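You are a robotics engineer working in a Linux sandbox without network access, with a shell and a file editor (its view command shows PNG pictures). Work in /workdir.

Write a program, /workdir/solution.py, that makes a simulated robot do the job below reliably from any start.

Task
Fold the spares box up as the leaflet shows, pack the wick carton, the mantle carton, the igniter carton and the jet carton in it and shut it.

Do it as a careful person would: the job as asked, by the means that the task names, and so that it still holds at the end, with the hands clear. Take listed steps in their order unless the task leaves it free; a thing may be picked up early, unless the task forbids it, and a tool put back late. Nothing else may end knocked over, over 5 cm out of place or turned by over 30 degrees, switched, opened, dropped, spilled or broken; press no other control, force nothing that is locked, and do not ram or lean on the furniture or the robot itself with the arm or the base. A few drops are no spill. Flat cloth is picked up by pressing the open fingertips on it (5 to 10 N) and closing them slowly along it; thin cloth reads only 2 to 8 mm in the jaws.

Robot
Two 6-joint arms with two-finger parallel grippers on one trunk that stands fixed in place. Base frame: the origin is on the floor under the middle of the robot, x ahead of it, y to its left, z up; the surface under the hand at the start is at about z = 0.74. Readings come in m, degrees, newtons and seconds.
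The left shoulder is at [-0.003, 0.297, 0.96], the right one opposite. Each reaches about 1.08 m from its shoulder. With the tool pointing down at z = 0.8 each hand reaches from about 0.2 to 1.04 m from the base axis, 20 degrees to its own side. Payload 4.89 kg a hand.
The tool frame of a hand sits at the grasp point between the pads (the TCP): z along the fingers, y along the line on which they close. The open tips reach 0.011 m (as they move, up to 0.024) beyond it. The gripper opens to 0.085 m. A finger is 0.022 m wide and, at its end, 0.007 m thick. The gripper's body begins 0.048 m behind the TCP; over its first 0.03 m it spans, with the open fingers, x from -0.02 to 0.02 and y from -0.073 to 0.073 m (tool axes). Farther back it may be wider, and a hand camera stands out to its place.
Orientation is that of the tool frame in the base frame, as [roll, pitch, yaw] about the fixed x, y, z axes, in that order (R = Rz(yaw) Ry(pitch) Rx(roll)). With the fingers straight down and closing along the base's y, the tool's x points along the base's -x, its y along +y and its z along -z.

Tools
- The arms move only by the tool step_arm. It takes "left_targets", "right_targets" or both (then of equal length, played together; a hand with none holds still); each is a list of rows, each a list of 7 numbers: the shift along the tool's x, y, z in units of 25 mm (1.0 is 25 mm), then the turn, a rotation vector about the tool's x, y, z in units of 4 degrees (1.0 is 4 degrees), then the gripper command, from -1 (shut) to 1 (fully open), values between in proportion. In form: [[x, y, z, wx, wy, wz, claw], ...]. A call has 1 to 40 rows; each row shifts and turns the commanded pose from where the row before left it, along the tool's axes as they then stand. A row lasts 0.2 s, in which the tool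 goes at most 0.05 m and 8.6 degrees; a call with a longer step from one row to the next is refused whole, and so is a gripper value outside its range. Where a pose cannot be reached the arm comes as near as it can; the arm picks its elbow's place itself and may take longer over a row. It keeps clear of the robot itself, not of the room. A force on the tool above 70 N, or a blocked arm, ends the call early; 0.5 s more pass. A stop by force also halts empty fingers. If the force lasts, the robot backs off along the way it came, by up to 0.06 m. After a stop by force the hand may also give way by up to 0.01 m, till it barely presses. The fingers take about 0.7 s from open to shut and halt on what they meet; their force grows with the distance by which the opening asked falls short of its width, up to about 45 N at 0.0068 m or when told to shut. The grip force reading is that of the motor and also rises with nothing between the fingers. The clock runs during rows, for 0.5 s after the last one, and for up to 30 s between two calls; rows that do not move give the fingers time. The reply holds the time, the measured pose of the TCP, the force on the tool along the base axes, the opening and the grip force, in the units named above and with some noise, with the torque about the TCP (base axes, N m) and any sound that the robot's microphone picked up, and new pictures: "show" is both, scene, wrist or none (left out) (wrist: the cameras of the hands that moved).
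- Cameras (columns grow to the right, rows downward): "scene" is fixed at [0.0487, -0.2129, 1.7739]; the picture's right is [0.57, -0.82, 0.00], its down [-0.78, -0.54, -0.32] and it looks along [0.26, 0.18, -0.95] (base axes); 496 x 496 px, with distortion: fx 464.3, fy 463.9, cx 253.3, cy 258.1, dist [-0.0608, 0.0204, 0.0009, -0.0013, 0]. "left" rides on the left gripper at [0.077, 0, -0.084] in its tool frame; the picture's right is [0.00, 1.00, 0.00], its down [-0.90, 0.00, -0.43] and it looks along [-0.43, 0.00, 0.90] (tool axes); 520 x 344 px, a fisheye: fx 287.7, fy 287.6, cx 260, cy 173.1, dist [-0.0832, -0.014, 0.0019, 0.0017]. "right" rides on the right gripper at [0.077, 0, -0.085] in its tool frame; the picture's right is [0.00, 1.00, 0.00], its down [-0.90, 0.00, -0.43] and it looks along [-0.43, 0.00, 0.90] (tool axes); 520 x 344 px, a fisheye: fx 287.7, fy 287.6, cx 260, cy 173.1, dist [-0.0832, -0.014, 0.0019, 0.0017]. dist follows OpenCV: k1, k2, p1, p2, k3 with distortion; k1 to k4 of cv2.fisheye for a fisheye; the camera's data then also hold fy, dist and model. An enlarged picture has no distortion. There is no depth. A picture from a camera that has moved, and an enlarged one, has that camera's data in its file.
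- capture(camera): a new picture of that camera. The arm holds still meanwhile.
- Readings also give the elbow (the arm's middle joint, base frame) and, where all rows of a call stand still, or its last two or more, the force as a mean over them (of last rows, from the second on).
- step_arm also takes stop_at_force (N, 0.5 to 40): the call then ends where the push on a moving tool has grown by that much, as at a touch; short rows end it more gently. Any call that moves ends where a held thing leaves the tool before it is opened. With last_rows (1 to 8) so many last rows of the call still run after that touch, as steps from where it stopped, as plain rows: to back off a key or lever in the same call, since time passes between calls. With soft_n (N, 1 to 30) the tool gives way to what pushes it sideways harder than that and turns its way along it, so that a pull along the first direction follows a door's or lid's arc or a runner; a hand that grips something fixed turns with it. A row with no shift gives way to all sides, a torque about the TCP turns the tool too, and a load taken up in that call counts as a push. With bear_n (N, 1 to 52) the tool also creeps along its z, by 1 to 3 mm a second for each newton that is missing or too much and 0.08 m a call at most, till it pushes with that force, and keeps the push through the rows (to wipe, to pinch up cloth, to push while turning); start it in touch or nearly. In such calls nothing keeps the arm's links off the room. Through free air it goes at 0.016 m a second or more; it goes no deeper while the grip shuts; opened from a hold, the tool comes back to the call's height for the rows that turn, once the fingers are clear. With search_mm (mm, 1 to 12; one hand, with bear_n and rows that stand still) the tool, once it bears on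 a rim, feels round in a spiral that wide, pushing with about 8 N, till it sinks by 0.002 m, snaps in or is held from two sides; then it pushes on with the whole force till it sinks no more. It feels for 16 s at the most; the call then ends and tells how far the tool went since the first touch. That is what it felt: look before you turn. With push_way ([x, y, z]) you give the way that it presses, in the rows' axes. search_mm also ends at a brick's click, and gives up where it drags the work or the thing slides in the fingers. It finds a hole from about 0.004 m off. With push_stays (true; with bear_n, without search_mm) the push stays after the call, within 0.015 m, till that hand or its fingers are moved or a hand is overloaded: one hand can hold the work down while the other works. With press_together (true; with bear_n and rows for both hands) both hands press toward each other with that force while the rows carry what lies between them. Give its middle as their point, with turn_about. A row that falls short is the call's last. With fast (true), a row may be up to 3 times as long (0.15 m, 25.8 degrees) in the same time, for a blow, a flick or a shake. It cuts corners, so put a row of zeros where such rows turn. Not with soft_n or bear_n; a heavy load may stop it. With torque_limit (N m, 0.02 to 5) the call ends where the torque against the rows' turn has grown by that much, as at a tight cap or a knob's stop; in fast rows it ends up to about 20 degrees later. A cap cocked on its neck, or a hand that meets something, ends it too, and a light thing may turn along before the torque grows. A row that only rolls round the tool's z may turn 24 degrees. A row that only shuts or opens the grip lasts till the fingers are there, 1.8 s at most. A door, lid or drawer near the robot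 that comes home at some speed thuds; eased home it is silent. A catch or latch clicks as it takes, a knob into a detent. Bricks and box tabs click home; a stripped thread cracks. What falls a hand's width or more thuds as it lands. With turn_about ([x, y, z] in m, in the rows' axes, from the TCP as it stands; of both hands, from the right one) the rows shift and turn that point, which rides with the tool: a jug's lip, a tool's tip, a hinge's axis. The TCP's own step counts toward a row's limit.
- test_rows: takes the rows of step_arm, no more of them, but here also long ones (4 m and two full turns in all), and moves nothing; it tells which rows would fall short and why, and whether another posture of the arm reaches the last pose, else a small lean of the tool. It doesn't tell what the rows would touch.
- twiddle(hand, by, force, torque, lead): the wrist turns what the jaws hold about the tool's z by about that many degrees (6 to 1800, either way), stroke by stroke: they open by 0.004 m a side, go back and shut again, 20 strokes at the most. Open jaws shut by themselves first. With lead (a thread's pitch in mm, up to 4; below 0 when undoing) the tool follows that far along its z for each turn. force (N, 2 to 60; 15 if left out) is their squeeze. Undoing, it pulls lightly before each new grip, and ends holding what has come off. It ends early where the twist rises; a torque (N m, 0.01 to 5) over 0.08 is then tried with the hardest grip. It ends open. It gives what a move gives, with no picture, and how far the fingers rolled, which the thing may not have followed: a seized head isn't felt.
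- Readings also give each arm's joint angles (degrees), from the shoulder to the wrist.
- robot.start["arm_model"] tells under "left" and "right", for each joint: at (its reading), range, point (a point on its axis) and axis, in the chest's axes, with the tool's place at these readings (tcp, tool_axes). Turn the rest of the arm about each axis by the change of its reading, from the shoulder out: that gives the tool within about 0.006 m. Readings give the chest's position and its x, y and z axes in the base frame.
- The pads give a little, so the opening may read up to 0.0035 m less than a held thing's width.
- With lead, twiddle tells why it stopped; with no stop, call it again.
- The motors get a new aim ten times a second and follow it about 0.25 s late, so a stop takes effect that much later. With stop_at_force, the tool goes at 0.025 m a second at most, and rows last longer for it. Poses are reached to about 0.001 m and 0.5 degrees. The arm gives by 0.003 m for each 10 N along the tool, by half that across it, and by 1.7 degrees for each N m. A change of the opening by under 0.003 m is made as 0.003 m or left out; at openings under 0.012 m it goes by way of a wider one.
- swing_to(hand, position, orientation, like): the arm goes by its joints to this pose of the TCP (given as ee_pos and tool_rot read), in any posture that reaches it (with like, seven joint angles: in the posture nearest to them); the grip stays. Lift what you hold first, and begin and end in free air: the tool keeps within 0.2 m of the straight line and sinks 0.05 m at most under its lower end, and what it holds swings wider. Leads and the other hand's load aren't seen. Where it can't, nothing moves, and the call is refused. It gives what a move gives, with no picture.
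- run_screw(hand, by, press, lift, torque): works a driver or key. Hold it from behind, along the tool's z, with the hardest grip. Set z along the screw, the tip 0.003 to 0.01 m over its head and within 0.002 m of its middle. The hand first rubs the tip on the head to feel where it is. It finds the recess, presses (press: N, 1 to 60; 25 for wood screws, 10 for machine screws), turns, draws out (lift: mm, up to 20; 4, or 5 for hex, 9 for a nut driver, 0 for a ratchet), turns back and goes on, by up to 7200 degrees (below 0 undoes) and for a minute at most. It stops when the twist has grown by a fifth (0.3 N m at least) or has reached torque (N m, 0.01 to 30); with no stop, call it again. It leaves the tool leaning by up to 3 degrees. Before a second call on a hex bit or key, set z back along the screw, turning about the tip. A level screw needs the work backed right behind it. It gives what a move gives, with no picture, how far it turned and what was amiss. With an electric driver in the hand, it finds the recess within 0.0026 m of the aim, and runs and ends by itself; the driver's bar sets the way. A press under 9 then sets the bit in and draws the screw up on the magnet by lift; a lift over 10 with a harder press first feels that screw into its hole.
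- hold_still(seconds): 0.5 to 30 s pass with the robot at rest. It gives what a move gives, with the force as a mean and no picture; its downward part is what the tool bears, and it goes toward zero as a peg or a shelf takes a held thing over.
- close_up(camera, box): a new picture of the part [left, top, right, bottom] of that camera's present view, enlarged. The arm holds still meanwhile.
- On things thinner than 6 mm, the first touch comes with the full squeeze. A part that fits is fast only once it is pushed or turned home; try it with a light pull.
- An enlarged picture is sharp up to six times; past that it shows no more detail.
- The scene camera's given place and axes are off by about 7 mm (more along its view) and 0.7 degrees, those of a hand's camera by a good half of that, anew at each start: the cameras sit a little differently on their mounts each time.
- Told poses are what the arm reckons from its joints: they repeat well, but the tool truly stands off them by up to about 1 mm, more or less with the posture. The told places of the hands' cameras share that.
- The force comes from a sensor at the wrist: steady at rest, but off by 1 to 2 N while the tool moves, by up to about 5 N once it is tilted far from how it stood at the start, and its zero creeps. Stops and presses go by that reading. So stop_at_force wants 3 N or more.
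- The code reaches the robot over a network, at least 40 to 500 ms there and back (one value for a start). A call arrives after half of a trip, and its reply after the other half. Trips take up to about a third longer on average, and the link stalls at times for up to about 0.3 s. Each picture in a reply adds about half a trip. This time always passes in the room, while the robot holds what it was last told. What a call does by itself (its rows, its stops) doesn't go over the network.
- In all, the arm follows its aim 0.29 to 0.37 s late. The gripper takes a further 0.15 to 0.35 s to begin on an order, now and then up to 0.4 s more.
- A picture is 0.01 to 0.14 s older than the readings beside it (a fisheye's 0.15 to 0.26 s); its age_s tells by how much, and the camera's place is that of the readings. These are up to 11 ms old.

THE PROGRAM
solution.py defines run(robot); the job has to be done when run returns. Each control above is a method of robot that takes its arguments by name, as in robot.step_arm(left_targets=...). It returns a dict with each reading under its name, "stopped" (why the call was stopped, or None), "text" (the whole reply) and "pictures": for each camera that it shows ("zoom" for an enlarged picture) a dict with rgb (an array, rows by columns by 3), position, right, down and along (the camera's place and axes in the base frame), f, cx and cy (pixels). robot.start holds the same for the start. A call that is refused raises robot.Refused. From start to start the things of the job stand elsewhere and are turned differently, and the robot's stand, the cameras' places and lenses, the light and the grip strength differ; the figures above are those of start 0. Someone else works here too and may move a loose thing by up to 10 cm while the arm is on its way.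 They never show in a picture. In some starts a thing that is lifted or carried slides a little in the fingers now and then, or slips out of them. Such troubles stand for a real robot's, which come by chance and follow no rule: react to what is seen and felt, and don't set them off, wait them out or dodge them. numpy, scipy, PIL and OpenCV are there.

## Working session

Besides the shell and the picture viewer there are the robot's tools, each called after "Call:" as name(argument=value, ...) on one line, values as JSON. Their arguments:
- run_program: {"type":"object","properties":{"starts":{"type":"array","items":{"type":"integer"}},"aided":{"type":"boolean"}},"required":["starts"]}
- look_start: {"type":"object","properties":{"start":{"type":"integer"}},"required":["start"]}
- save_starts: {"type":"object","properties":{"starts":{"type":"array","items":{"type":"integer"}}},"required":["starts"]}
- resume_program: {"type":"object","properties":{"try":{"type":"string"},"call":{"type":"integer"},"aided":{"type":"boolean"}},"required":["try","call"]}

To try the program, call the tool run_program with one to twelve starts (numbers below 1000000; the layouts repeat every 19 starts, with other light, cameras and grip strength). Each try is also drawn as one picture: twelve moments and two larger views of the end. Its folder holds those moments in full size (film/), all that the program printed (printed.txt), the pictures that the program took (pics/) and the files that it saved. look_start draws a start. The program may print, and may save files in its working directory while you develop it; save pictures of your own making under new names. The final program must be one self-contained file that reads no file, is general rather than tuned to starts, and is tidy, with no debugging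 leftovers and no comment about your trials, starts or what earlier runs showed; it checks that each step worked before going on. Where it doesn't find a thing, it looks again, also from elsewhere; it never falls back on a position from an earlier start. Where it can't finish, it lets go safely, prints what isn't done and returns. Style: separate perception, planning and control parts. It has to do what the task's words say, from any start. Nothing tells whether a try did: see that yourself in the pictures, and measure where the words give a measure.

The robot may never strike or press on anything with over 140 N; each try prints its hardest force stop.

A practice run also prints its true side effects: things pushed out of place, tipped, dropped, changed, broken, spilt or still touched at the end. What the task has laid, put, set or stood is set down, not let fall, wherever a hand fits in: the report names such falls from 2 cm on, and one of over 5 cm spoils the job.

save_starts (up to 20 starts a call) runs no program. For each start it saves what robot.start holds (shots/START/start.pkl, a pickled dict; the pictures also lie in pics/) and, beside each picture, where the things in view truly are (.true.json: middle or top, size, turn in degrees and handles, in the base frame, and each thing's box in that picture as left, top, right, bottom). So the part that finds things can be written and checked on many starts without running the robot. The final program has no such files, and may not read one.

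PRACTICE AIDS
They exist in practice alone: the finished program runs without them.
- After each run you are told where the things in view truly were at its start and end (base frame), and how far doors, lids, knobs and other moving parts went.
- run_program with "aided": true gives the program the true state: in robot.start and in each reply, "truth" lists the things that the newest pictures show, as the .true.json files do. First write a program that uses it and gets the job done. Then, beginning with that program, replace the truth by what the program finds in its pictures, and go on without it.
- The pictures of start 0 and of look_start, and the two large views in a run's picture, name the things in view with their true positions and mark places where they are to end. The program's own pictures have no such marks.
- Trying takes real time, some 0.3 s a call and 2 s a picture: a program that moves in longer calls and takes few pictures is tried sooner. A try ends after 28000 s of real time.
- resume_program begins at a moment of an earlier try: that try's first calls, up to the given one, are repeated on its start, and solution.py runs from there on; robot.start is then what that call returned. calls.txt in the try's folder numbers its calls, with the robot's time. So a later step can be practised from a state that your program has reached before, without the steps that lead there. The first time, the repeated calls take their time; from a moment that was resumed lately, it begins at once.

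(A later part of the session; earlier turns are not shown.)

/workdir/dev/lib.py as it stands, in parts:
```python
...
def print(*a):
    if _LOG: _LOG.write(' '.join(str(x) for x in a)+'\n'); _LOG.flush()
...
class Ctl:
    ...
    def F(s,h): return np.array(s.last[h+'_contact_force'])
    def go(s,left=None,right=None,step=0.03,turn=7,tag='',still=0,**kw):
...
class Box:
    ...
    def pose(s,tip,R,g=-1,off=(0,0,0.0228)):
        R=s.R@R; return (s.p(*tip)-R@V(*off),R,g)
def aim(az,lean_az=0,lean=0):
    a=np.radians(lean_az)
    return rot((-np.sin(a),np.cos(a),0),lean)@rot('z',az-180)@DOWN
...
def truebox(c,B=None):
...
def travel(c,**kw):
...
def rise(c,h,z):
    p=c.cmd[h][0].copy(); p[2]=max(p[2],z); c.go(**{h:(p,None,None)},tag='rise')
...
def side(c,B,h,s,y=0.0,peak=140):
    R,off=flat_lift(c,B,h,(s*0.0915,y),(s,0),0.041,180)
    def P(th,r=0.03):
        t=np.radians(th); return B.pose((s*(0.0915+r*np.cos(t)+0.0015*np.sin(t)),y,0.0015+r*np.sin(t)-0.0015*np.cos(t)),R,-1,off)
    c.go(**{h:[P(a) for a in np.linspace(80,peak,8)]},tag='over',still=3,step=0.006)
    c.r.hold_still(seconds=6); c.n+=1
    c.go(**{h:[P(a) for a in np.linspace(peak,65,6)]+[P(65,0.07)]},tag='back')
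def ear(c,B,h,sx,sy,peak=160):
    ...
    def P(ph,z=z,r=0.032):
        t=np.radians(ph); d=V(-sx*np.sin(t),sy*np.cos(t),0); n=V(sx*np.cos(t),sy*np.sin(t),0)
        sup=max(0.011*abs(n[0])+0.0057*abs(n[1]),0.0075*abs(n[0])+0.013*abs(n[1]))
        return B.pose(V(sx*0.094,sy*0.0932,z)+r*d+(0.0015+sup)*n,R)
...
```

```bash
cd /workdir; ls; echo ------; cat dev/lib.py; echo ------; cat solution.py
```

```text
dev
pics
runs
shots
solution.py
start0
v
------
import numpy as np, cv2, json, os, pickle
from scipy.spatial.transform import Rotation as Rot
np.set_printoptions(precision=4, suppress=True, linewidth=180)
DOWN=np.diag([-1.,1,-1])
def rot(ax,deg):
    v={'x':[1,0,0],'y':[0,1,0],'z':[0,0,1]}[ax] if isinstance(ax,str) else ax
    v=np.array(v,float); return Rot.from_rotvec(v/np.linalg.norm(v)*np.radians(deg)).as_matrix()
def fm(v): return '('+','.join(f'{x:.1f}' for x in v)+')'
def V(*a): return np.array(a,float)
_LOG=open('log.txt','a') if os.path.exists('.link') else None
def print(*a):
    if _LOG: _LOG.write(' '.join(str(x) for x in a)+'\n'); _LOG.flush()
SH={'right side':'RS','left side':'LS','right front ear':'RF','left front ear':'LF','right back ear':'RB','left back ear':'LB','front wall':'FW','wall top':'WT','inner wall':'IW','back wall':'BW','lid':'LID','lid flap':'FL','left lid wing':'LW','right lid wing':'RW'}
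import kin
class Ctl:
    def __init__(s,robot):
        s.r=robot; s.last=robot.start; s.cmd={}; s.grip={}; s.truth={}; s.n=0
        s.absorb(robot.start)
        if 'left_ee_pos' not in robot.start: s.absorb(robot.hold_still(seconds=0.5))
        for h in('left','right'):
            s.sync(h); g=s.last[h+'_finger_gap']; s.grip[h]=float(np.clip(g/0.085*2-1,-1,1)) if g>0.003 else -1.
    def absorb(s,r):
        if r is not s.r.start: s.n+=1
        if 'left_ee_pos' in r: s.last=r
        for t in r.get('truth',[]) or []: s.truth[t['name'].replace('spares box ','')]=t
        s.fresh=[t['name'].replace('spares box ','') for t in r.get('truth',[]) or []]
        return r
    def meas(s,h):
        return np.array(s.last[h+'_ee_pos']),Rot.from_euler('xyz',s.last[h+'_tool_rot'],degrees=True).as_matrix()
    def sync(s,h): s.cmd[h]=s.meas(h)
    def F(s,h): return np.array(s.last[h+'_contact_force'])
    def go(s,left=None,right=None,step=0.03,turn=7,tag='',still=0,**kw):
        "left/right: lists of (pos,R,grip)"
        W={h:w for h,w in(('left',left),('right',right)) if w is not None}
        W={h:([w] if isinstance(w,tuple) else w) for h,w in W.items()}
        n=len(next(iter(W.values()))); rows={h:[] for h in W}; cur={h:s.cmd[h] for h in W}; grip=dict(s.grip); cl=1
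        for i in range(n):
            k=1; tg={}
            for h in W:
                p,R,g=W[h][i]; p0,R0=cur[h]
                p=p0 if p is None else np.array(p); R=R0 if R is None else R; g=grip[h] if g is None else g
                rv=Rot.from_matrix(R0.T@R).as_rotvec(); tg[h]=(p0,R0,p,rv,g)
                k=max(k,int(np.ceil(np.linalg.norm(p-p0)/step-1e-6)),int(np.ceil(np.degrees(np.linalg.norm(rv))/turn-1e-6)))
            for j in range(1,k+1):
                now=dict(cur)
                for h,(p0,R0,p,rv,g) in tg.items(): now[h]=(p0+(p-p0)*j/k,R0@Rot.from_rotvec(rv*j/k).as_matrix())
                b={h:kin.balls(h,*now.get(h,s.cmd[h]),((tg[h][4] if h in tg else s.grip[h])+1)*0.0425) for h in('left','right')}
                if None in b.values(): raise RuntimeError('out of reach '+tag)
                cl=min(cl,kin.dist(kin.allb(b['left']),kin.allb(b['right'])),*[kin.self_clear(b[h]) for h in W])
            if cl<0: raise RuntimeError(f'collision {tag} {i} {cl}')
            for h,(p0,R0,p,rv,g) in tg.items():
                for j in range(k):
                    Rj=R0@Rot.from_rotvec(rv*j/k).as_matrix()
                    rows[h].append([*(Rj.T@(p-p0)/k/0.025),*(np.degrees(rv)/k/4),g])
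                cur[h]=(p,R0@Rot.from_rotvec(rv).as_matrix()); grip[h]=g
        for h in W: rows[h]+=[[0]*6+[grip[h]]]*still
        N=len(rows[h]); show=kw.pop('show',None)
        for a in range(0,N,40):
            k=dict(kw)
            if show and a+40>=N: k['show']=show
            r=s.absorb(s.r.step_arm(**{h+'_targets':[[float(x) for x in q] for q in rows[h][a:a+40]] for h in W},**k))
            if r['stopped']: break
        s.grip=grip
        for h in W:
            if r['stopped'] or 'bear_n' in kw or 'soft_n' in kw: s.sync(h)
            else: s.cmd[h]=cur[h]
        out=f"[{tag}] #{s.n} "+(f"cl={cl*1000:.0f} " if cl<0.02 else "")
        for h in W:
            p,R=s.meas(h); out+=f"{h[0]}: e={fm((p-cur[h][0])*1000)} a={np.degrees(Rot.from_matrix(R.T@cur[h][1]).magnitude()):.1f} F={fm(s.F(h))} g={r[h+'_finger_gap']*1000:.0f} "
        extra=[l for l in r['text'].split('\n') if not l.startswith(('left','right','clock','chest','stopped'))]
        print(out,(r['stopped'] or '')[:75],extra or '')
        if r['stopped'] and 'stop_at_force' not in kw: raise RuntimeError(r['stopped'])
        return r
    def angles(s):
        print('    ',' '.join(f"{v}={s.truth[k]['now']:.0f}" for k,v in SH.items() if k in s.fresh), [ (t['centre'],t['yaw'],t['tilt']) for k,t in s.truth.items() if k=='spares box' and k in s.fresh])
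    def project(s,cam,P):
        d=np.array(P)-cam['position']; x,y,z=d@cam['right'],d@cam['down'],d@cam['along']
        return np.array([cam['cx']+cam['f']*x/z,cam['cy']+cam['f']*y/z])
    def zoom(s,P,half=60):
        if not hasattr(s,'scene'):
            s.scene=s.r.start.get('pictures',{}).get('scene') or s.absorb(s.r.capture(camera='scene'))['pictures']['scene']
        u=np.clip(s.project(s.scene,P),half,495-half)
        r=s.absorb(s.r.close_up(camera='scene',box=[int(u[0]-half),int(u[1]-half),int(u[0]+half),int(u[1]+half)])); s.angles(); return r
class Box:
    def __init__(s,x,y,yaw): s.o=V(x,y,0.74); s.R=rot('z',yaw)
    def p(s,x,y,z): return s.o+s.R@V(x,y,z)
    def pose(s,tip,R,g=-1,off=(0,0,0.0228)):
        R=s.R@R; return (s.p(*tip)-R@V(*off),R,g)
def aim(az,lean_az=0,lean=0):
    a=np.radians(lean_az)
    return rot((-np.sin(a),np.cos(a),0),lean)@rot('z',az-180)@DOWN
def grip(gap): return float(np.clip(gap/0.085*2-1,-1,1))
def tipz(gap): return float(np.interp(gap,[0,0.015,0.03,0.045,0.06,0.085],[0.0228,0.0229,0.0222,0.0205,0.0175,0.0102]))
PIV={'right side':(0.0915,0),'left side':(-0.0915,0),'front wall':(0,-0.0967),'back wall':(0,0.0965)}
def truebox(c,B=None):
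    if B is not None: c.zoom(B.p(0,0.03,0.03),75)
    T=c.truth; A=[];Q=[]
    for k in c.fresh:
        if k in PIV: A.append(PIV[k]);Q.append(T[k]['pivot'][:2])
        if k=='spares box': A.append((0,0));Q.append(T[k]['centre'][:2])
    A=np.array(A,float);Q=np.array(Q); a=A-A.mean(0);q=Q-Q.mean(0)
    yaw=np.degrees(np.arctan2((a[:,0]*q[:,1]-a[:,1]*q[:,0]).sum(),(a*q).sum())) if len(A)>2 else T['spares box']['yaw']
    o=Q.mean(0)-rot('z',yaw)[:2,:2]@A.mean(0)
    print('   box',o,round(yaw,2),len(A)); return Box(o[0],o[1],yaw)
def azimuth(R): return np.degrees(np.arctan2(R[1,0],R[0,0]))%360
def travel(c,**kw):
    "free move of one or both hands, rolling by way of azimuth 180"
    W={}
    for h in('left','right'):
        if h in kw:
            p,R,g=kw.pop(h); p0,R0=c.cmd[h]
            a0,a1=azimuth(R0),azimuth(R); L0=R0@aim(a0).T; L1=R@aim(a1).T; W[h]=[]
            for t in (1/3,2/3,1):
                Lt=Rot.from_rotvec(t*Rot.from_matrix(L1@L0.T).as_rotvec()).as_matrix()@L0
                W[h].append((p0+(p-p0)*t,Lt@aim(a0+(a1-a0)*t),g))
    return c.go(**W,**kw)
def rise(c,h,z):
    p=c.cmd[h][0].copy(); p[2]=max(p[2],z); c.go(**{h:(p,None,None)},tag='rise')
def park(c,B,h):
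    s=1 if h=='left' else -1
    rise(c,h,0.90); travel(c,**{h:B.pose((0,s*0.2,0.2),aim(180))},tag='park')
def hold(c,B,h,xy,N=30,lean=45):
    R=aim(270,90,lean) if h=='left' else aim(90,270,lean)
    off=(-0.011,0,0.0228)
    travel(c,**{h:B.pose((*xy,0.12),R,-1,off)},tag='hold above')
    c.go(**{h:B.pose((*xy,0.008),R,-1,off)},still=3,tag='hold low'); F0=c.F(h); d=0.003
    for i in range(4):
        c.go(**{h:B.pose((*xy,0.003-d),R,-1,off)},still=3,step=0.003,tag='hold'); f=(c.F(h)-F0)[2]
        if f>N-3: break
        d=min(d*N/max(f,1),d+0.008)
def flat_lift(c,B,h,hinge,u,L,az,upto=48,N=14):
    "hinge: (x,y), u: outward unit (x,y)"
    R=aim(az); u=V(*u,0); hinge=V(*hinge,0); off=(-0.011*np.sign(R[:,0]@u),0,0.0228)
    P=lambda a,z:B.pose(hinge+u*a+V(0,0,z),R,-1,off)
    travel(c,**{h:P(L+0.008,0.09)},tag='above'); c.go(**{h:[P(L+0.008,0.01),P(L+0.008,0.004)]},still=1)
    c.go(**{h:P(L+0.005,0.0005)},still=3,step=0.003,tag='low'); F0=c.F(h); a=L-0.004; z0=-0.0015
    for i in range(6):
        c.go(**{h:P(a,z0)},still=2,step=0.004,tag=f'in{(a-L)*1000:.1f}'); f=(c.F(h)-F0)@(B.R@u)
        if f>N-1.5: break
        a-=np.clip((N-f)/2.6*0.001,0.0005,0.003)
    d=L-a; dth=8*0.041/L
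    c.go(**{h:[P(L*np.cos(t)-d,L*np.sin(t)+z0) for t in np.radians(np.linspace(0,upto,int(upto/dth)+1)[1:])]},tag='arc',still=2)
    if (c.F(h)-F0)@(B.R@u)<1.5: raise RuntimeError('slipped')
    return R,off
def side(c,B,h,s,y=0.0,peak=140):
    R,off=flat_lift(c,B,h,(s*0.0915,y),(s,0),0.041,180)
    def P(th,r=0.03):
        t=np.radians(th); return B.pose((s*(0.0915+r*np.cos(t)+0.0015*np.sin(t)),y,0.0015+r*np.sin(t)-0.0015*np.cos(t)),R,-1,off)
    c.go(**{h:[P(a) for a in np.linspace(80,peak,8)]},tag='over',still=3,step=0.006)
    c.r.hold_still(seconds=6); c.n+=1
    c.go(**{h:[P(a) for a in np.linspace(peak,65,6)]+[P(65,0.07)]},tag='back')
def ear(c,B,h,sx,sy,peak=160):
    R=aim(180); z=0.015
    def P(ph,z=z,r=0.032):
        t=np.radians(ph); d=V(-sx*np.sin(t),sy*np.cos(t),0); n=V(sx*np.cos(t),sy*np.sin(t),0)
        sup=max(0.011*abs(n[0])+0.0057*abs(n[1]),0.0075*abs(n[0])+0.013*abs(n[1]))
        return B.pose(V(sx*0.094,sy*0.0932,z)+r*d+(0.0015+sup)*n,R)
    travel(c,**{h:P(-25,0.09)},tag='ear above'); c.go(**{h:P(-25)},step=0.02)
    c.go(**{h:[P(a) for a in np.linspace(-15,peak,16)]},tag='ear over',still=3)
    c.r.hold_still(seconds=4); c.n+=1; c.zoom(B.p(0,0.03,0.03),75)
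    c.go(**{h:[P(a) for a in np.linspace(peak,70,6)]+[P(70,0.09)]},tag='back')
------
import sys; sys.path.insert(0,'/workdir/dev')
from lib import *
def run(robot):
    c=Ctl(robot); B=Box(0.446,0.1582,4.2); h='right'
    def trial(name,R,g,off,y,d,z0,zs):
        print('==',name); L=0.041
        P=lambda a,z:B.pose((0.0915+a,y,z),R,g,off)
        travel(c,right=P(L+0.008,0.03)); c.go(right=P(L+0.005,0.0005),still=3,tag='low'); 
        c.go(right=P(L+0.002,z0),still=3,tag='down')
        c.go(right=P(L-d,z0),still=3,tag='in',step=0.003)
        for z in zs:
            c.go(right=P(np.sqrt(L*L-max(z,0)**2)-d,z),still=2,tag=f'z{z*1000:.1f}'); 
            if c.F(h)[0]<1.5: break
            c.zoom(B.p(0.12,-0.09,0),20)
        c.go(right=P(L+0.008,0.03)); c.zoom(B.p(0.12,-0.09,0),20)
        return c.truth['right front ear']['centre'][2]>0.745
    old=c.angles
    c.angles=lambda:print('      ',[(k,c.truth[k].get('now'),c.truth[k]['centre'][2]) for k in c.fresh if k in('right side',)])
    zs=[0,0.001,0.002,0.003,0.004,0.005,0.006,0.008]
    trial('side face',aim(180),-1,(0.011,0,0.0228),0,0.0068,-0.0015,zs)
    trial('pad',aim(270,0,4),1,(0,-0.0426,0.0095),-0.02,0.0058,-0.001,zs)
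```

```bash
cd /workdir; cat dev/kin.py; echo -----; cat dev/cam.py; echo ----; cat dev/log.sh dev/mont.py; ls runs; ls dev
```

```text
import numpy as np
def _line(a,b,r,n): return [(*(np.array(a)+(np.array(b)-np.array(a))*t),r) for t in np.linspace(0,1,n)]
def hand_balls(gap):
    h=gap/2; tz=np.interp(gap,[0,0.03,0.06,0.085],[0.0228,0.0222,0.0175,0.0102]); k=gap/0.085; out=[]
    for s in(1,-1):
        out+=_line((0,s*(h+0.006),tz-0.011),(0,s*(h+0.006),tz-0.04),0.012,3)
        out+=_line((0,s*(h+0.024),tz-0.053),(0,s*(0.057+0.012*k),-0.068-0.024*k),0.013,5)
        out+=_line((0,s*(h*0.6+0.01),-0.05),(0,s*0.024,-0.085),0.022,2)
    out+=_line((0,0,-0.11),(0,0,-0.29),0.042,7)
    out+=[(-0.044,0,-0.1,0.022),(-0.044,0,-0.115,0.022),(0.081,0,-0.103,0.024),(0.055,0,-0.12,0.01)]
    return np.array(out)
def arm(side,p,R):
    "joint centres for the TCP pose; None if out of reach"
    s=1 if side=='left' else -1; base=np.array([0.06,s*0.42,0.96]); W=p-0.242*R[:,2]; d=(W-base)[:2]; rho=np.linalg.norm(d)
    if rho<0.14: return None
    a=np.arctan2(d[1],d[0])+s*np.arcsin(0.134/rho); e=np.array([np.cos(a),np.sin(a),0]); n=np.array([-e[1],e[0],0])
    a5=np.cross(R[:,2],n); sin5=np.linalg.norm(a5); a5/=sin5
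    w2=W-0.1*a5; w1=w2+s*0.127*n; r,z=(w1-base)@e,(w1-base)[2]; D=np.hypot(r,z)
    c=(D*D-0.425**2-0.392**2)/(2*0.425*0.392)
    if abs(c)>1: return None
    q3=np.arccos(c); up=np.arctan2(z,r)+np.arctan2(0.392*np.sin(q3),0.425+0.392*np.cos(q3))
    el=base+0.425*(np.cos(up)*e+[0,0,np.sin(up)])
    q6=np.degrees(np.arctan2(-R[:,1]@a5,-R[:,0]@a5))
    return dict(base=base,n=s*n,el=el,w1=w1,w2=w2,W=W,a5=a5,q1=-s*np.degrees(a),q2=90-np.degrees(up),q3=np.degrees(q3),sin5=sin5,q6=q6)
def balls(side,p,R,gap):
    J=arm(side,p,R)
    if J is None: return None
    n=J['n']; b=J['base']; H=hand_balls(gap); H[:,:3]=H[:,:3]@R.T+p
    root=np.array(_line(b-[0,0,0.13],b+[0,0,0.02],0.066,4)+_line(b+0.04*n,b+0.16*n,0.062,3)+_line(b+0.138*n,J['el']+0.138*n,0.052,10))
    fore=np.array(_line(J['el']+0.15*n,J['el']+0.02*n,0.06,3)+_line(J['el']+0.007*n,J['w1'],0.04,10))
    wrist=np.array(_line(J['w1']+0.02*n,J['w2'],0.042,4)+_line(J['w2']-0.02*J['a5'],J['W'],0.042,4))
    return dict(root=root,fore=fore,wrist=wrist,hand=H,J=J)
def dist(A,B): return (np.linalg.norm(A[:,None,:3]-B[None,:,:3],axis=-1)-A[:,None,3]-B[None,:,3]).min()
def allb(b): return np.vstack([b[k] for k in('root','fore','wrist','hand')])
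def self_clear(b):
    A=np.vstack([b['hand'],b['wrist']]); plate=np.linalg.norm(np.maximum(np.c_[A[:,0]-0.15,np.abs(A[:,1])-0.56,A[:,2]-0.7975],0),axis=1)-A[:,3]
    return min(dist(A,b['root']),dist(b['hand'],b['fore']),plate.min())
if __name__=='__main__':
    from scipy.spatial.transform import Rotation as Rot
    for s,p,r in(('left',[0.4381, 0.2412, 0.91],[179.9, -35.3, -84.8]),('right',[0.5087, 0.0133, 1.0135],[-179.8, -0.2, -85.2]),('left',[0.5603, 0.0113, 1.023],[-180.0, 0.0, -179.9])):
        b=balls(s,np.array(p),Rot.from_euler('xyz',r,degrees=True).as_matrix(),0); print(b['J'],self_clear(b))
-----
import numpy as np,cv2
def project(cam,P):
    P=np.asarray(P,float); d=P-cam['position']; x,y,z=d@cam['right'],d@cam['down'],d@cam['along']
    m=cam.get('model'); k=cam.get('dist')
    if m=='fisheye':
        r=np.hypot(x,y)+1e-12; t=np.arctan2(r,z); t2=t*t; s=t*(1+t2*(k[0]+t2*(k[1]+t2*(k[2]+t2*k[3]))))/r; a,b=x*s,y*s
    else:
        a,b=x/z,y/z
        if m=='radial':
            r2=a*a+b*b; s=1+r2*(k[0]+r2*(k[1]+r2*k[4])); a,b=a*s+2*k[2]*a*b+k[3]*(r2+2*a*a),b*s+k[2]*(r2+2*b*b)+2*k[3]*a*b
    return np.stack([cam['cx']+cam['f']*a,cam['cy']+cam.get('fy',cam['f'])*b],-1)
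def rectify(cam,o,u,v,ur,vr,res):
    U,Vv=np.meshgrid(np.arange(ur[0],ur[1],res),np.arange(vr[0],vr[1],res))
    q=project(cam,o+U[...,None]*u+Vv[...,None]*v).astype(np.float32)
    return cv2.remap(cam['rgb'],q[...,0],q[...,1],cv2.INTER_CUBIC)
def grid(im,ur,vr,res,step=0.01):
    im=im.copy()
    for a in np.arange(np.ceil(ur[0]/step)*step,ur[1],step):
        x=int(round((a-ur[0])/res)); im[::4,min(x,im.shape[1]-1)]=(0,255,0); cv2.putText(im,f'{a*1000:.0f}',(x-8,10),0,0.33,(255,0,255),1)
    for a in np.arange(np.ceil(vr[0]/step)*step,vr[1],step):
        y=int(round((a-vr[0])/res)); im[min(y,im.shape[0]-1),::4]=(0,255,0); cv2.putText(im,f'{a*1000:.0f}',(0,y+3),0,0.33,(255,0,255),1)
    return im
def ray(cam,uv):
    uv=np.asarray(uv,float); a=(uv[...,0]-cam['cx'])/cam['f']; b=(uv[...,1]-cam['cy'])/cam.get('fy',cam['f']); m=cam.get('model'); k=cam.get('dist')
    if m=='fisheye':
        r=np.hypot(a,b)+1e-12; t=r.copy()
        for _ in range(12): t2=t*t; t=r/(1+t2*(k[0]+t2*(k[1]+t2*(k[2]+t2*k[3]))))
        x,y,z=a/r*np.sin(t),b/r*np.sin(t),np.cos(t)
    else:
        x,y,z=a,b,np.ones_like(a)
        if m=='radial':
            for _ in range(8): r2=x*x+y*y; s=1+r2*(k[0]+r2*(k[1]+r2*k[4])); x,y=(a-2*k[2]*x*y-k[3]*(r2+2*x*x))/s,(b-k[2]*(r2+2*y*y)-2*k[3]*x*y)/s
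    return x[...,None]*cam['right']+y[...,None]*cam['down']+z[...,None]*cam['along']
def on_plane(cam,uv,z):
    d=ray(cam,uv); return cam['position']+d*((z-cam['position'][2])/d[...,2])[...,None]
----
d=$(ls -d /workdir/runs/* | tail -1); echo $d; cat $d/log.txt | cut -c1-${1:-200}; tail -5 $d/printed.txt
import sys,cv2,numpy as np,glob
# usage: mont.py run [pattern] [cols] [scale] [last n]
run=sorted(glob.glob('/workdir/runs/'+sys.argv[1]+'*'))[-1]
pat=sys.argv[2] if len(sys.argv)>2 else '*'
cols=int(sys.argv[3]) if len(sys.argv)>3 else 3
sc=float(sys.argv[4]) if len(sys.argv)>4 else 1
fs=sorted(sum([glob.glob(run+'/pics/'+p+'.png') for p in pat.split(',')],[]))
if len(sys.argv)>5:
    a=sys.argv[5].split(':'); fs=fs[slice(*[int(x) if x else None for x in a])]
ims=[cv2.imread(f) for f in fs]
H=max(i.shape[0] for i in ims);W=max(i.shape[1] for i in ims)
out=np.zeros((-(-len(ims)//cols)*H,cols*W,3),np.uint8)
for k,(f,i) in enumerate(zip(fs,ims)):
    cv2.putText(i,f.split('/')[-1][:-4],(4,18),0,0.6,(0,255,0),2)
    out[k//cols*H:k//cols*H+i.shape[0],k%cols*W:k%cols*W+i.shape[1]]=i
cv2.imwrite('/workdir/v/m.png',cv2.resize(out,None,fx=sc,fy=sc,interpolation=cv2.INTER_AREA if sc<1 else cv2.INTER_CUBIC)); print(run,len(fs))
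002_start1
003_start1
004_start1
005_start1
006_start1
007_start1
008_start1
009_start1
010_start1
011_start1
012_start1
013_start1
014_start1
__pycache__
cam.py
kin.py
lib.py
log.sh
mont.py
```

View /workdir/start0/pics/000_scene.png

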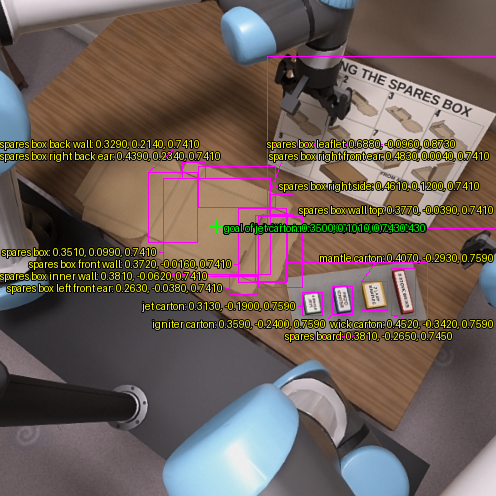

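```bash
cd /workdir; ls v; cat runs/013_start1/calls.txt | head -20; python3 -c "
import json;d=json.load(open('shots/1/pics/000_scene.true.json'));
for t in (d if isinstance(d,list) else d.get('things',d)): print(t)" | cut -c1-400; nproc; free -g
```

```text
a.png
b.png
m.png
m0.png
m1.png
m2.png
s0.png
1 1.0 s step_arm
2 5.0 s step_arm
3 9.1 s step_arm
4 11.4 s step_arm
5 13.6 s step_arm
6 15.7 s step_arm
7 17.5 s step_arm
8 17.8 s close_up
9 21.5 s step_arm
10 23.6 s step_arm
11 25.6 s step_arm
12 27.5 s step_arm
13 29.1 s step_arm
14 31.9 s step_arm
{'name': 'spares box', 'centre': [0.446, 0.158, 0.741], 'size': [0.183, 0.193, 0.003], 'yaw': 5.0, 'tilt': 0, 'foot_top_z': [0.74, 0.743], 'box': [158, 255, 254, 347]}
{'name': 'wick carton', 'centre': [0.553, -0.18, 0.759], 'size': [0.1, 0.026, 0.017], 'yaw': -86.0, 'tilt': 0, 'foot_top_z': [0.751, 0.768], 'box': [308, 219, 349, 241]}
{'name': 'spares box inside', 'top': [0.446, 0.16, 0.743], 'size': [0.156, 0.156], 'yaw': 5.0}
{'name': 'mantle carton', 'centre': [0.486, -0.184, 0.759], 'size': [0.056, 0.044, 0.017], 'yaw': -86.0, 'tilt': 0, 'foot_top_z': [0.751, 0.768], 'box': [323, 242, 351, 266]}
{'name': 'igniter carton', 'centre': [0.414, -0.189, 0.759], 'size': [0.058, 0.032, 0.017], 'yaw': -86.0, 'tilt': 0, 'foot_top_z': [0.751, 0.768], 'box': [333, 270, 361, 290]}
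{'name': 'jet carton', 'centre': [0.346, -0.194, 0.759], 'size': [0.044, 0.036, 0.017], 'yaw': -86.0, 'tilt': 0, 'foot_top_z': [0.751, 0.768], 'box': [345, 296, 369, 316]}
{'name': 'spares box right back ear', 'centre': [0.548, 0.283, 0.741], 'handles': [[0.543, 0.299, 0.741]], 'moves': 'turns', 'axis': [1.0, 0.08, 0.0], 'pivot': [0.551, 0.26, 0.741], 'now': 0.0, 'shut_open': [90.0, 0.0], 'box': [138, 262, 159, 280]}
{'name': 'spares box right side', 'centre': [0.558, 0.167, 0.741], 'moves': 'turns', 'axis': [0.08, -1.0, 0.0], 'pivot': [0.538, 0.165, 0.741], 'now': 0.0, 'shut_open': [90.0, 0.0], 'box': [155, 241, 232, 275]}
{'name': 'spares box back wall', 'centre': [0.437, 0.275, 0.741], 'moves': 'turns', 'axis': [1.0, 0.08, 0.0], 'pivot': [0.439, 0.254, 0.741], 'now': -0.0, 'shut_open': [90.0, 0.0], 'box': [142, 276, 175, 352]}
{'name': 'spares box right lid wing', 'centre': [0.53, 0.397, 0.741], 'handles': [[0.539, 0.406, 0.741]], 'moves': 'turns', 'axis': [0.08, -1.0, 0.0], 'pivot': [0.515, 0.393, 0.741], 'now': 0.0, 'shut_open': [90.0, 0.0], 'box': [71, 275, 140, 302]}
{'name': 'spares box right front ear', 'centre': [0.567, 0.049, 0.741], 'handles': [[0.564, 0.029, 0.741]], 'moves': 'turns', 'axis': [-1.0, -0.08, 0.0], 'pivot': [0.566, 0.074, 0.741], 'now': 0.0, 'shut_open': [90.0, 0.0], 'box': [227, 238, 251, 255]}
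{'name': 'spares box lid', 'centre': [0.428, 0.386, 0.741], 'moves': 'turns', 'axis': [1.0, 0.08, 0.0], 'pivot': [0.436, 0.295, 0.741], 'now': 0.0, 'shut_open': [90.0, 0.0], 'box': [68, 282, 158, 373]}
{'name': 'spares box front wall', 'centre': [0.455, 0.041, 0.741], 'moves': 'turns', 'axis': [-1.0, -0.08, 0.0], 'pivot': [0.454, 0.062, 0.741], 'now': -0.0, 'shut_open': [90.0, 0.0], 'box': [233, 250, 271, 324]}
{'name': 'spares box wall top', 'centre': [0.457, 0.018, 0.741], 'moves': 'turns', 'axis': [-1.0, -0.08, 0.0], 'pivot': [0.457, 0.021, 0.741], 'now': 0.0, 'shut_open': [90.0, 0.0], 'box': [249, 251, 273, 317]}
{'name': 'spares box left back ear', 'centre': [0.326, 0.265, 0.741], 'handles': [[0.333, 0.283, 0.741]], 'moves': 'turns', 'axis': [1.0, 0.08, 0.0], 'pivot': [0.327, 0.242, 0.741], 'now': 0.0, 'shut_open': [90.0, 0.0], 'box': [157, 347, 181, 365]}
{'name': 'spares box left side', 'centre': [0.335, 0.149, 0.741], 'moves': 'turns', 'axis': [-0.08, 1.0, 0.0], 'pivot': [0.355, 0.151, 0.741], 'now': 0.0, 'shut_open': [90.0, 0.0], 'box': [177, 323, 258, 363]}
2
               total        used        free      shared  buff/cache   available
Mem:               3           0           3           0           0           3
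Swap:              0           0           0
```

```bash
cd /workdir; cat runs/014_start1/log.txt | cut -c1-150; cat runs/013_start1/log.txt | cut -c1-150
```

```text
== side face
[] #1 r: e=(1.2,0.6,0.3) a=0.3 F=(-0.3,0.4,0.6) g=0   
[low] #2 r: e=(1.0,0.4,0.4) a=0.3 F=(-0.3,-0.4,-0.1) g=0   
[down] #3 r: e=(0.6,0.2,1.6) a=0.2 F=(0.9,0.3,2.2) g=0   
[in] #4 r: e=(5.5,0.4,1.7) a=0.6 F=(12.0,1.9,0.4) g=0   
[z0.0] #5 r: e=(5.2,0.1,0.6) a=0.6 F=(12.0,2.8,-0.9) g=0   
       [('right side', 0.7, 0.742)]
[z1.0] #8 r: e=(4.9,-0.1,0.2) a=0.6 F=(11.6,1.1,-1.3) g=0   
       [('right side', 1.2, 0.742)]
[z2.0] #10 r: e=(5.0,-0.2,0.2) a=0.6 F=(11.1,0.9,-1.9) g=0   
       [('right side', 2.7, 0.742)]
[z3.0] #12 r: e=(4.9,-0.1,0.0) a=0.6 F=(10.8,0.9,-1.8) g=0   
       [('right side', 4.0, 0.743)]
[z4.0] #14 r: e=(4.9,-0.3,-0.1) a=0.6 F=(10.8,0.5,-1.6) g=0   
       [('right side', 5.2, 0.743)]
[z5.0] #16 r: e=(4.6,-0.4,-0.4) a=0.6 F=(10.5,0.2,-1.8) g=0   
       [('right side', 6.3, 0.744)]
[z6.0] #18 r: e=(4.5,-0.4,-0.6) a=0.6 F=(10.9,0.4,-1.9) g=0   
       [('right side', 7.3, 0.744)]
[z8.0] #20 r: e=(4.4,-0.7,-0.3) a=0.6 F=(10.9,0.9,-3.4) g=0   
       [('right side', 10.7, 0.745)]
[] #22 r: e=(1.0,0.3,0.9) a=0.2 F=(-1.0,-0.2,-0.1) g=0   
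       [('right side', 0.0, 0.741)]
== pad
[] #24 r: e=(1.4,1.1,0.6) a=0.3 F=(-0.2,0.0,0.1) g=85   
[low] #25 r: e=(0.6,0.5,0.2) a=0.4 F=(-0.4,-0.1,0.5) g=85   
[down] #26 r: e=(1.9,1.1,1.4) a=0.5 F=(1.6,-1.0,2.2) g=85   
[in] #27 r: e=(3.6,0.7,1.4) a=0.4 F=(7.8,2.4,0.0) g=86   
[z0.0] #28 r: e=(3.6,0.7,0.4) a=0.5 F=(8.0,2.1,0.0) g=86   
       [('right side', 0.0, 0.742)]
[z1.0] #30 r: e=(3.5,1.0,0.2) a=0.5 F=(7.3,0.8,-0.7) g=85   
       [('right side', 1.0, 0.742)]
[z2.0] #32 r: e=(3.6,0.9,0.5) a=0.5 F=(7.5,0.7,-1.1) g=85   
       [('right side', 2.8, 0.742)]
[z3.0] #34 r: e=(3.5,0.7,0.4) a=0.5 F=(7.2,0.8,-1.5) g=85   
       [('right side', 4.3, 0.743)]
[z4.0] #36 r: e=(3.5,0.8,0.2) a=0.5 F=(7.2,0.4,-1.6) g=85   
       [('right side', 5.5, 0.743)]
[z5.0] #38 r: e=(3.4,0.9,0.1) a=0.4 F=(7.5,0.9,-2.9) g=85   
       [('right side', 6.5, 0.744)]
[z6.0] #40 r: e=(3.4,0.6,-0.2) a=0.4 F=(7.7,0.7,-2.9) g=85   
       [('right side', 7.4, 0.744)]
[z8.0] #42 r: e=(3.5,0.6,-0.5) a=0.5 F=(8.2,0.8,-3.4) g=85   
       [('right side', 10.0, 0.745)]
[] #44 r: e=(1.0,0.6,1.4) a=0.4 F=(-0.6,-0.4,-0.3) g=85   
       [('right side', -0.0, 0.741)]
   box [0.4464 0.158 ] 4.42 5
[rise] #1 r: e=(0.0,0.0,0.0) a=0.0 F=(0.0,0.1,-0.1) g=85   
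[park] #2 r: e=(0.9,0.4,0.6) a=0.5 F=(-0.2,-0.2,-0.3) g=0   
[hold above] #3 l: e=(-0.3,-0.6,-0.0) a=0.4 F=(-0.7,-2.4,1.2) g=0   
[hold low] #4 l: e=(-0.4,-0.0,-0.3) a=0.3 F=(-0.5,-2.0,1.0) g=0   
[hold] #5 l: e=(-0.4,-0.0,3.2) a=0.5 F=(-2.6,-2.4,14.4) g=0   
[hold] #6 l: e=(-0.4,0.1,6.7) a=0.8 F=(-4.6,-3.2,26.4) g=0   
[hold] #7 l: e=(-0.4,0.2,7.8) a=1.0 F=(-5.1,-3.2,29.7) g=0   
     RS=0 LS=0 RB=0 LB=0 FW=0 WT=-0 BW=0 LID=-0 LW=0 RW=0 [([0.446, 0.158, 0.741], 4.0, 0)]
   box [0.4464 0.158 ] 4.42 5
[above] #9 r: e=(-0.5,0.2,0.3) a=0.2 F=(-0.9,-0.7,-0.2) g=0   
[] #10 r: e=(0.3,0.3,0.3) a=0.2 F=(-0.8,0.5,0.7) g=0   
[low] #11 r: e=(0.2,0.7,0.4) a=0.2 F=(0.0,-0.8,0.0) g=0   
[in-4.0] #12 r: e=(2.8,0.5,1.6) a=0.5 F=(6.6,1.4,2.2) g=0   
[in-6.8] #13 r: e=(5.2,0.5,1.7) a=0.8 F=(13.1,1.3,1.4) g=0   
[arc] #14 r: e=(-0.1,0.7,0.2) a=0.1 F=(-0.6,-0.2,0.7) g=0   
```

```bash
cd /workdir; python3 - <<'E'
s=open('dev/lib.py').read()
a=s.index("    d=L-a; dth=8*0.041/L"); b=s.index("    return R,off")
s=s[:a]+'''    d=L-a; arc=list(np.arange(0.001,0.0105,0.001))+list(np.arange(0.012,L*np.radians(upto),0.002))
    c.go(**{h:[P(L*np.cos(t)-d,L*np.sin(t)+z0) for t in np.array(arc)/L]},tag='arc',still=2)
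    if (c.F(h)-F0)@(B.R@u)<1.5: raise RuntimeError('slipped')
'''+s[b:]
s=s.replace("upto=48,N=14","upto=48,N=12")
open('dev/lib.py','w').write(s)
E
cat > solution.py <<'E'
import sys; sys.path.insert(0,'/workdir/dev')
from lib import *
def run(robot):
    c=Ctl(robot); B=Box(0.446,0.1582,4.2); h='right'
    side(c,B,h,1,peak=138); B=truebox(c,B)
    rise(c,h,0.86)
    travel(c,right=B.pose((0,-0.2,0.12),aim(180)))
    side(c,B,h,-1,peak=138); B=truebox(c,B)
    ear(c,B,h,-1,-1); B=truebox(c,B)
    travel(c,right=B.pose((0,-0.2,0.12),aim(180)))
    ear(c,B,h,1,-1); B=truebox(c,B)
E
```

```text
(no output)
```

Call:
resume_program(try="013_start1", call=9, aided=true)

```text
start 1: the program crashed; ended at 37 s after 6 calls; force stops 0; side effects: spares box is still touched; picture: runs/015_start1/film.png
truly, at the start (base frame, m): spares box middle [0.446, 0.158, 0.741], turned 5.0 degrees; wick carton middle [0.553, -0.18, 0.759], turned -86.0 degrees; spares box inside top [0.446, 0.16, 0.743], turned 5.0 degrees; mantle carton middle [0.486, -0.184, 0.759], turned -86.0 degrees; igniter carton middle [0.414, -0.189, 0.759], turned -86.0 degrees; jet carton middle [0.346, -0.194, 0.759], turned -86.0 degrees; spares box right back ear middle [0.548, 0.283, 0.741], turned to 0.0 degrees (shut 90.0, open 0.0); spares box right side middle [0.558, 0.167, 0.741], turned to 0.0 degrees (shut 90.0, open 0.0); spares box back wall middle [0.437, 0.275, 0.741], turned to -0.0 degrees (shut 90.0, open 0.0); spares box right lid wing middle [0.53, 0.397, 0.741], turned to 0.0 degrees (shut 90.0, open 0.0); spares box right front ear middle [0.567, 0.049, 0.741], turned to 0.0 degrees (shut 90.0, open 0.0); spares box lid middle [0.428, 0.386, 0.741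], turned to 0.0 degrees (shut 90.0, open 0.0); spares box front wall middle [0.455, 0.041, 0.741], turned to -0.0 degrees (shut 90.0, open 0.0); spares box wall top middle [0.457, 0.018, 0.741], turned to 0.0 degrees (shut 90.0, open 0.0); spares box left back ear middle [0.326, 0.265, 0.741], turned to 0.0 degrees (shut 90.0, open 0.0); spares box left side middle [0.335, 0.149, 0.741], turned to 0.0 degrees (shut 90.0, open 0.0)
truly, at the end (base frame, m): spares box middle [0.446, 0.158, 0.741], turned 4.0 degrees; wick carton middle [0.553, -0.18, 0.759], turned -86.0 degrees; spares box inside top [0.446, 0.16, 0.743], turned 4.0 degrees; mantle carton middle [0.486, -0.184, 0.759], turned -86.0 degrees; igniter carton middle [0.414, -0.189, 0.759], turned -86.0 degrees; jet carton middle [0.346, -0.194, 0.759], turned -86.0 degrees; spares box right side middle [0.558, 0.166, 0.741], turned to 0.0 degrees (shut 90.0, open 0.0); spares box back wall middle [0.437, 0.275, 0.741], turned to 0.0 degrees (shut 90.0, open 0.0); spares box right back ear middle [0.549, 0.282, 0.741], turned to 0.0 degrees (shut 90.0, open 0.0); spares box left back ear middle [0.326, 0.266, 0.741], turned to 0.0 degrees (shut 90.0, open 0.0); spares box left side middle [0.334, 0.15, 0.741], turned to 0.0 degrees (shut 90.0, open 0.0); spares box right front ear middle [0.566, 0.048, 0.742], turned to 0.0 degrees (shut 90.0, open 0.0); spares box lid middle [0.429, 0.386, 0.742], turned to -0.0 degrees (shut 90.0, open 0.0); spares box front wall middle [0.455, 0.041, 0.742], turned to -0.0 degrees (shut 90.0, open 0.0); spares box wall top middle [0.456, 0.018, 0.742], turned to -0.0 degrees (shut 90.0, open 0.0); spares box left lid wing middle [0.327, 0.382, 0.742], turned to 0.0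 degrees (shut 90.0, open 0.0)
truly, parts that move: spares box right back ear turns from 90 (shut) to 0 (open) degrees: 0 at the start, 0 to 0 on the way, 0 at the end; spares box right side turns from 90 (shut) to 0 (open) degrees: 0 at the start, 0 to 0 on the way, 0 at the end; spares box back wall turns from 90 (shut) to 0 (open) degrees: -0 at the start, -0 to -0 on the way, 0 at the end; spares box right lid wing turns from 90 (shut) to 0 (open) degrees: 0 at the start, 0 to 0 on the way, 0 at the end; spares box right front ear turns from 90 (shut) to 0 (open) degrees: 0 at the start, 0 to 0 on the way, 0 at the end; spares box lid turns from 90 (shut) to 0 (open) degrees: 0 at the start, 0 to 0 on the way, -0 at the end; spares box front wall turns from 90 (shut) to 0 (open) degrees: -0 at the start, -0 to -0 on the way, -0 at the end; spares box wall top turns from 90 (shut) to 0 (open) degrees: 0 at the start, 0 to 0 on the way, -0 at the end
Traceback (most recent call last):
  File "solution.py", line 5, in run
    side(c,B,h,1,peak=138); B=truebox(c,B)
    ~~~~^^^^^^^^^^^^^^^^^^
  File "/workdir/dev/lib.py", line 146, in side
    R,off=flat_lift(c,B,h,(s*0.0915,y),(s,0),0.041,180)
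          ~~~~~~~~~^^^^^^^^^^^^^^^^^^^^^^^^^^^^^^^^^^^^
  File "/workdir/dev/lib.py", line 143, in flat_lift
    if (c.F(h)-F0)@(B.R@u)<1.5: raise RuntimeError('slipped')
                                ^^^^^^^^^^^^^^^^^^^^^^^^^^^^^
RuntimeError: slipped
```

```bash
cd /workdir; bash dev/log.sh 170
```

```text
/workdir/runs/015_start1
[above] #1 r: e=(0.8,0.1,0.0) a=0.3 F=(-0.8,-0.7,-0.3) g=0   
[] #2 r: e=(0.2,0.8,0.1) a=0.3 F=(-0.4,-1.0,0.0) g=0   
[low] #3 r: e=(0.7,0.5,0.3) a=0.4 F=(-0.4,-0.1,0.0) g=0   
[in-4.0] #4 r: e=(3.4,0.6,1.4) a=0.7 F=(7.0,-0.4,2.7) g=0   
[in-5.8] #5 r: e=(5.0,0.6,1.5) a=0.9 F=(10.6,2.3,1.8) g=0   
[arc] #6 r: e=(0.9,0.8,0.6) a=0.3 F=(-0.4,0.0,-0.1) g=0   
          ~~~~~~~~~^^^^^^^^^^^^^^^^^^^^^^^^^^^^^^^^^^^^
  File "/workdir/dev/lib.py", line 143, in flat_lift
    if (c.F(h)-F0)@(B.R@u)<1.5: raise RuntimeError('slipped')
                                ^^^^^^^^^^^^^^^^^^^^^^^^^^^^^
RuntimeError: slipped
```

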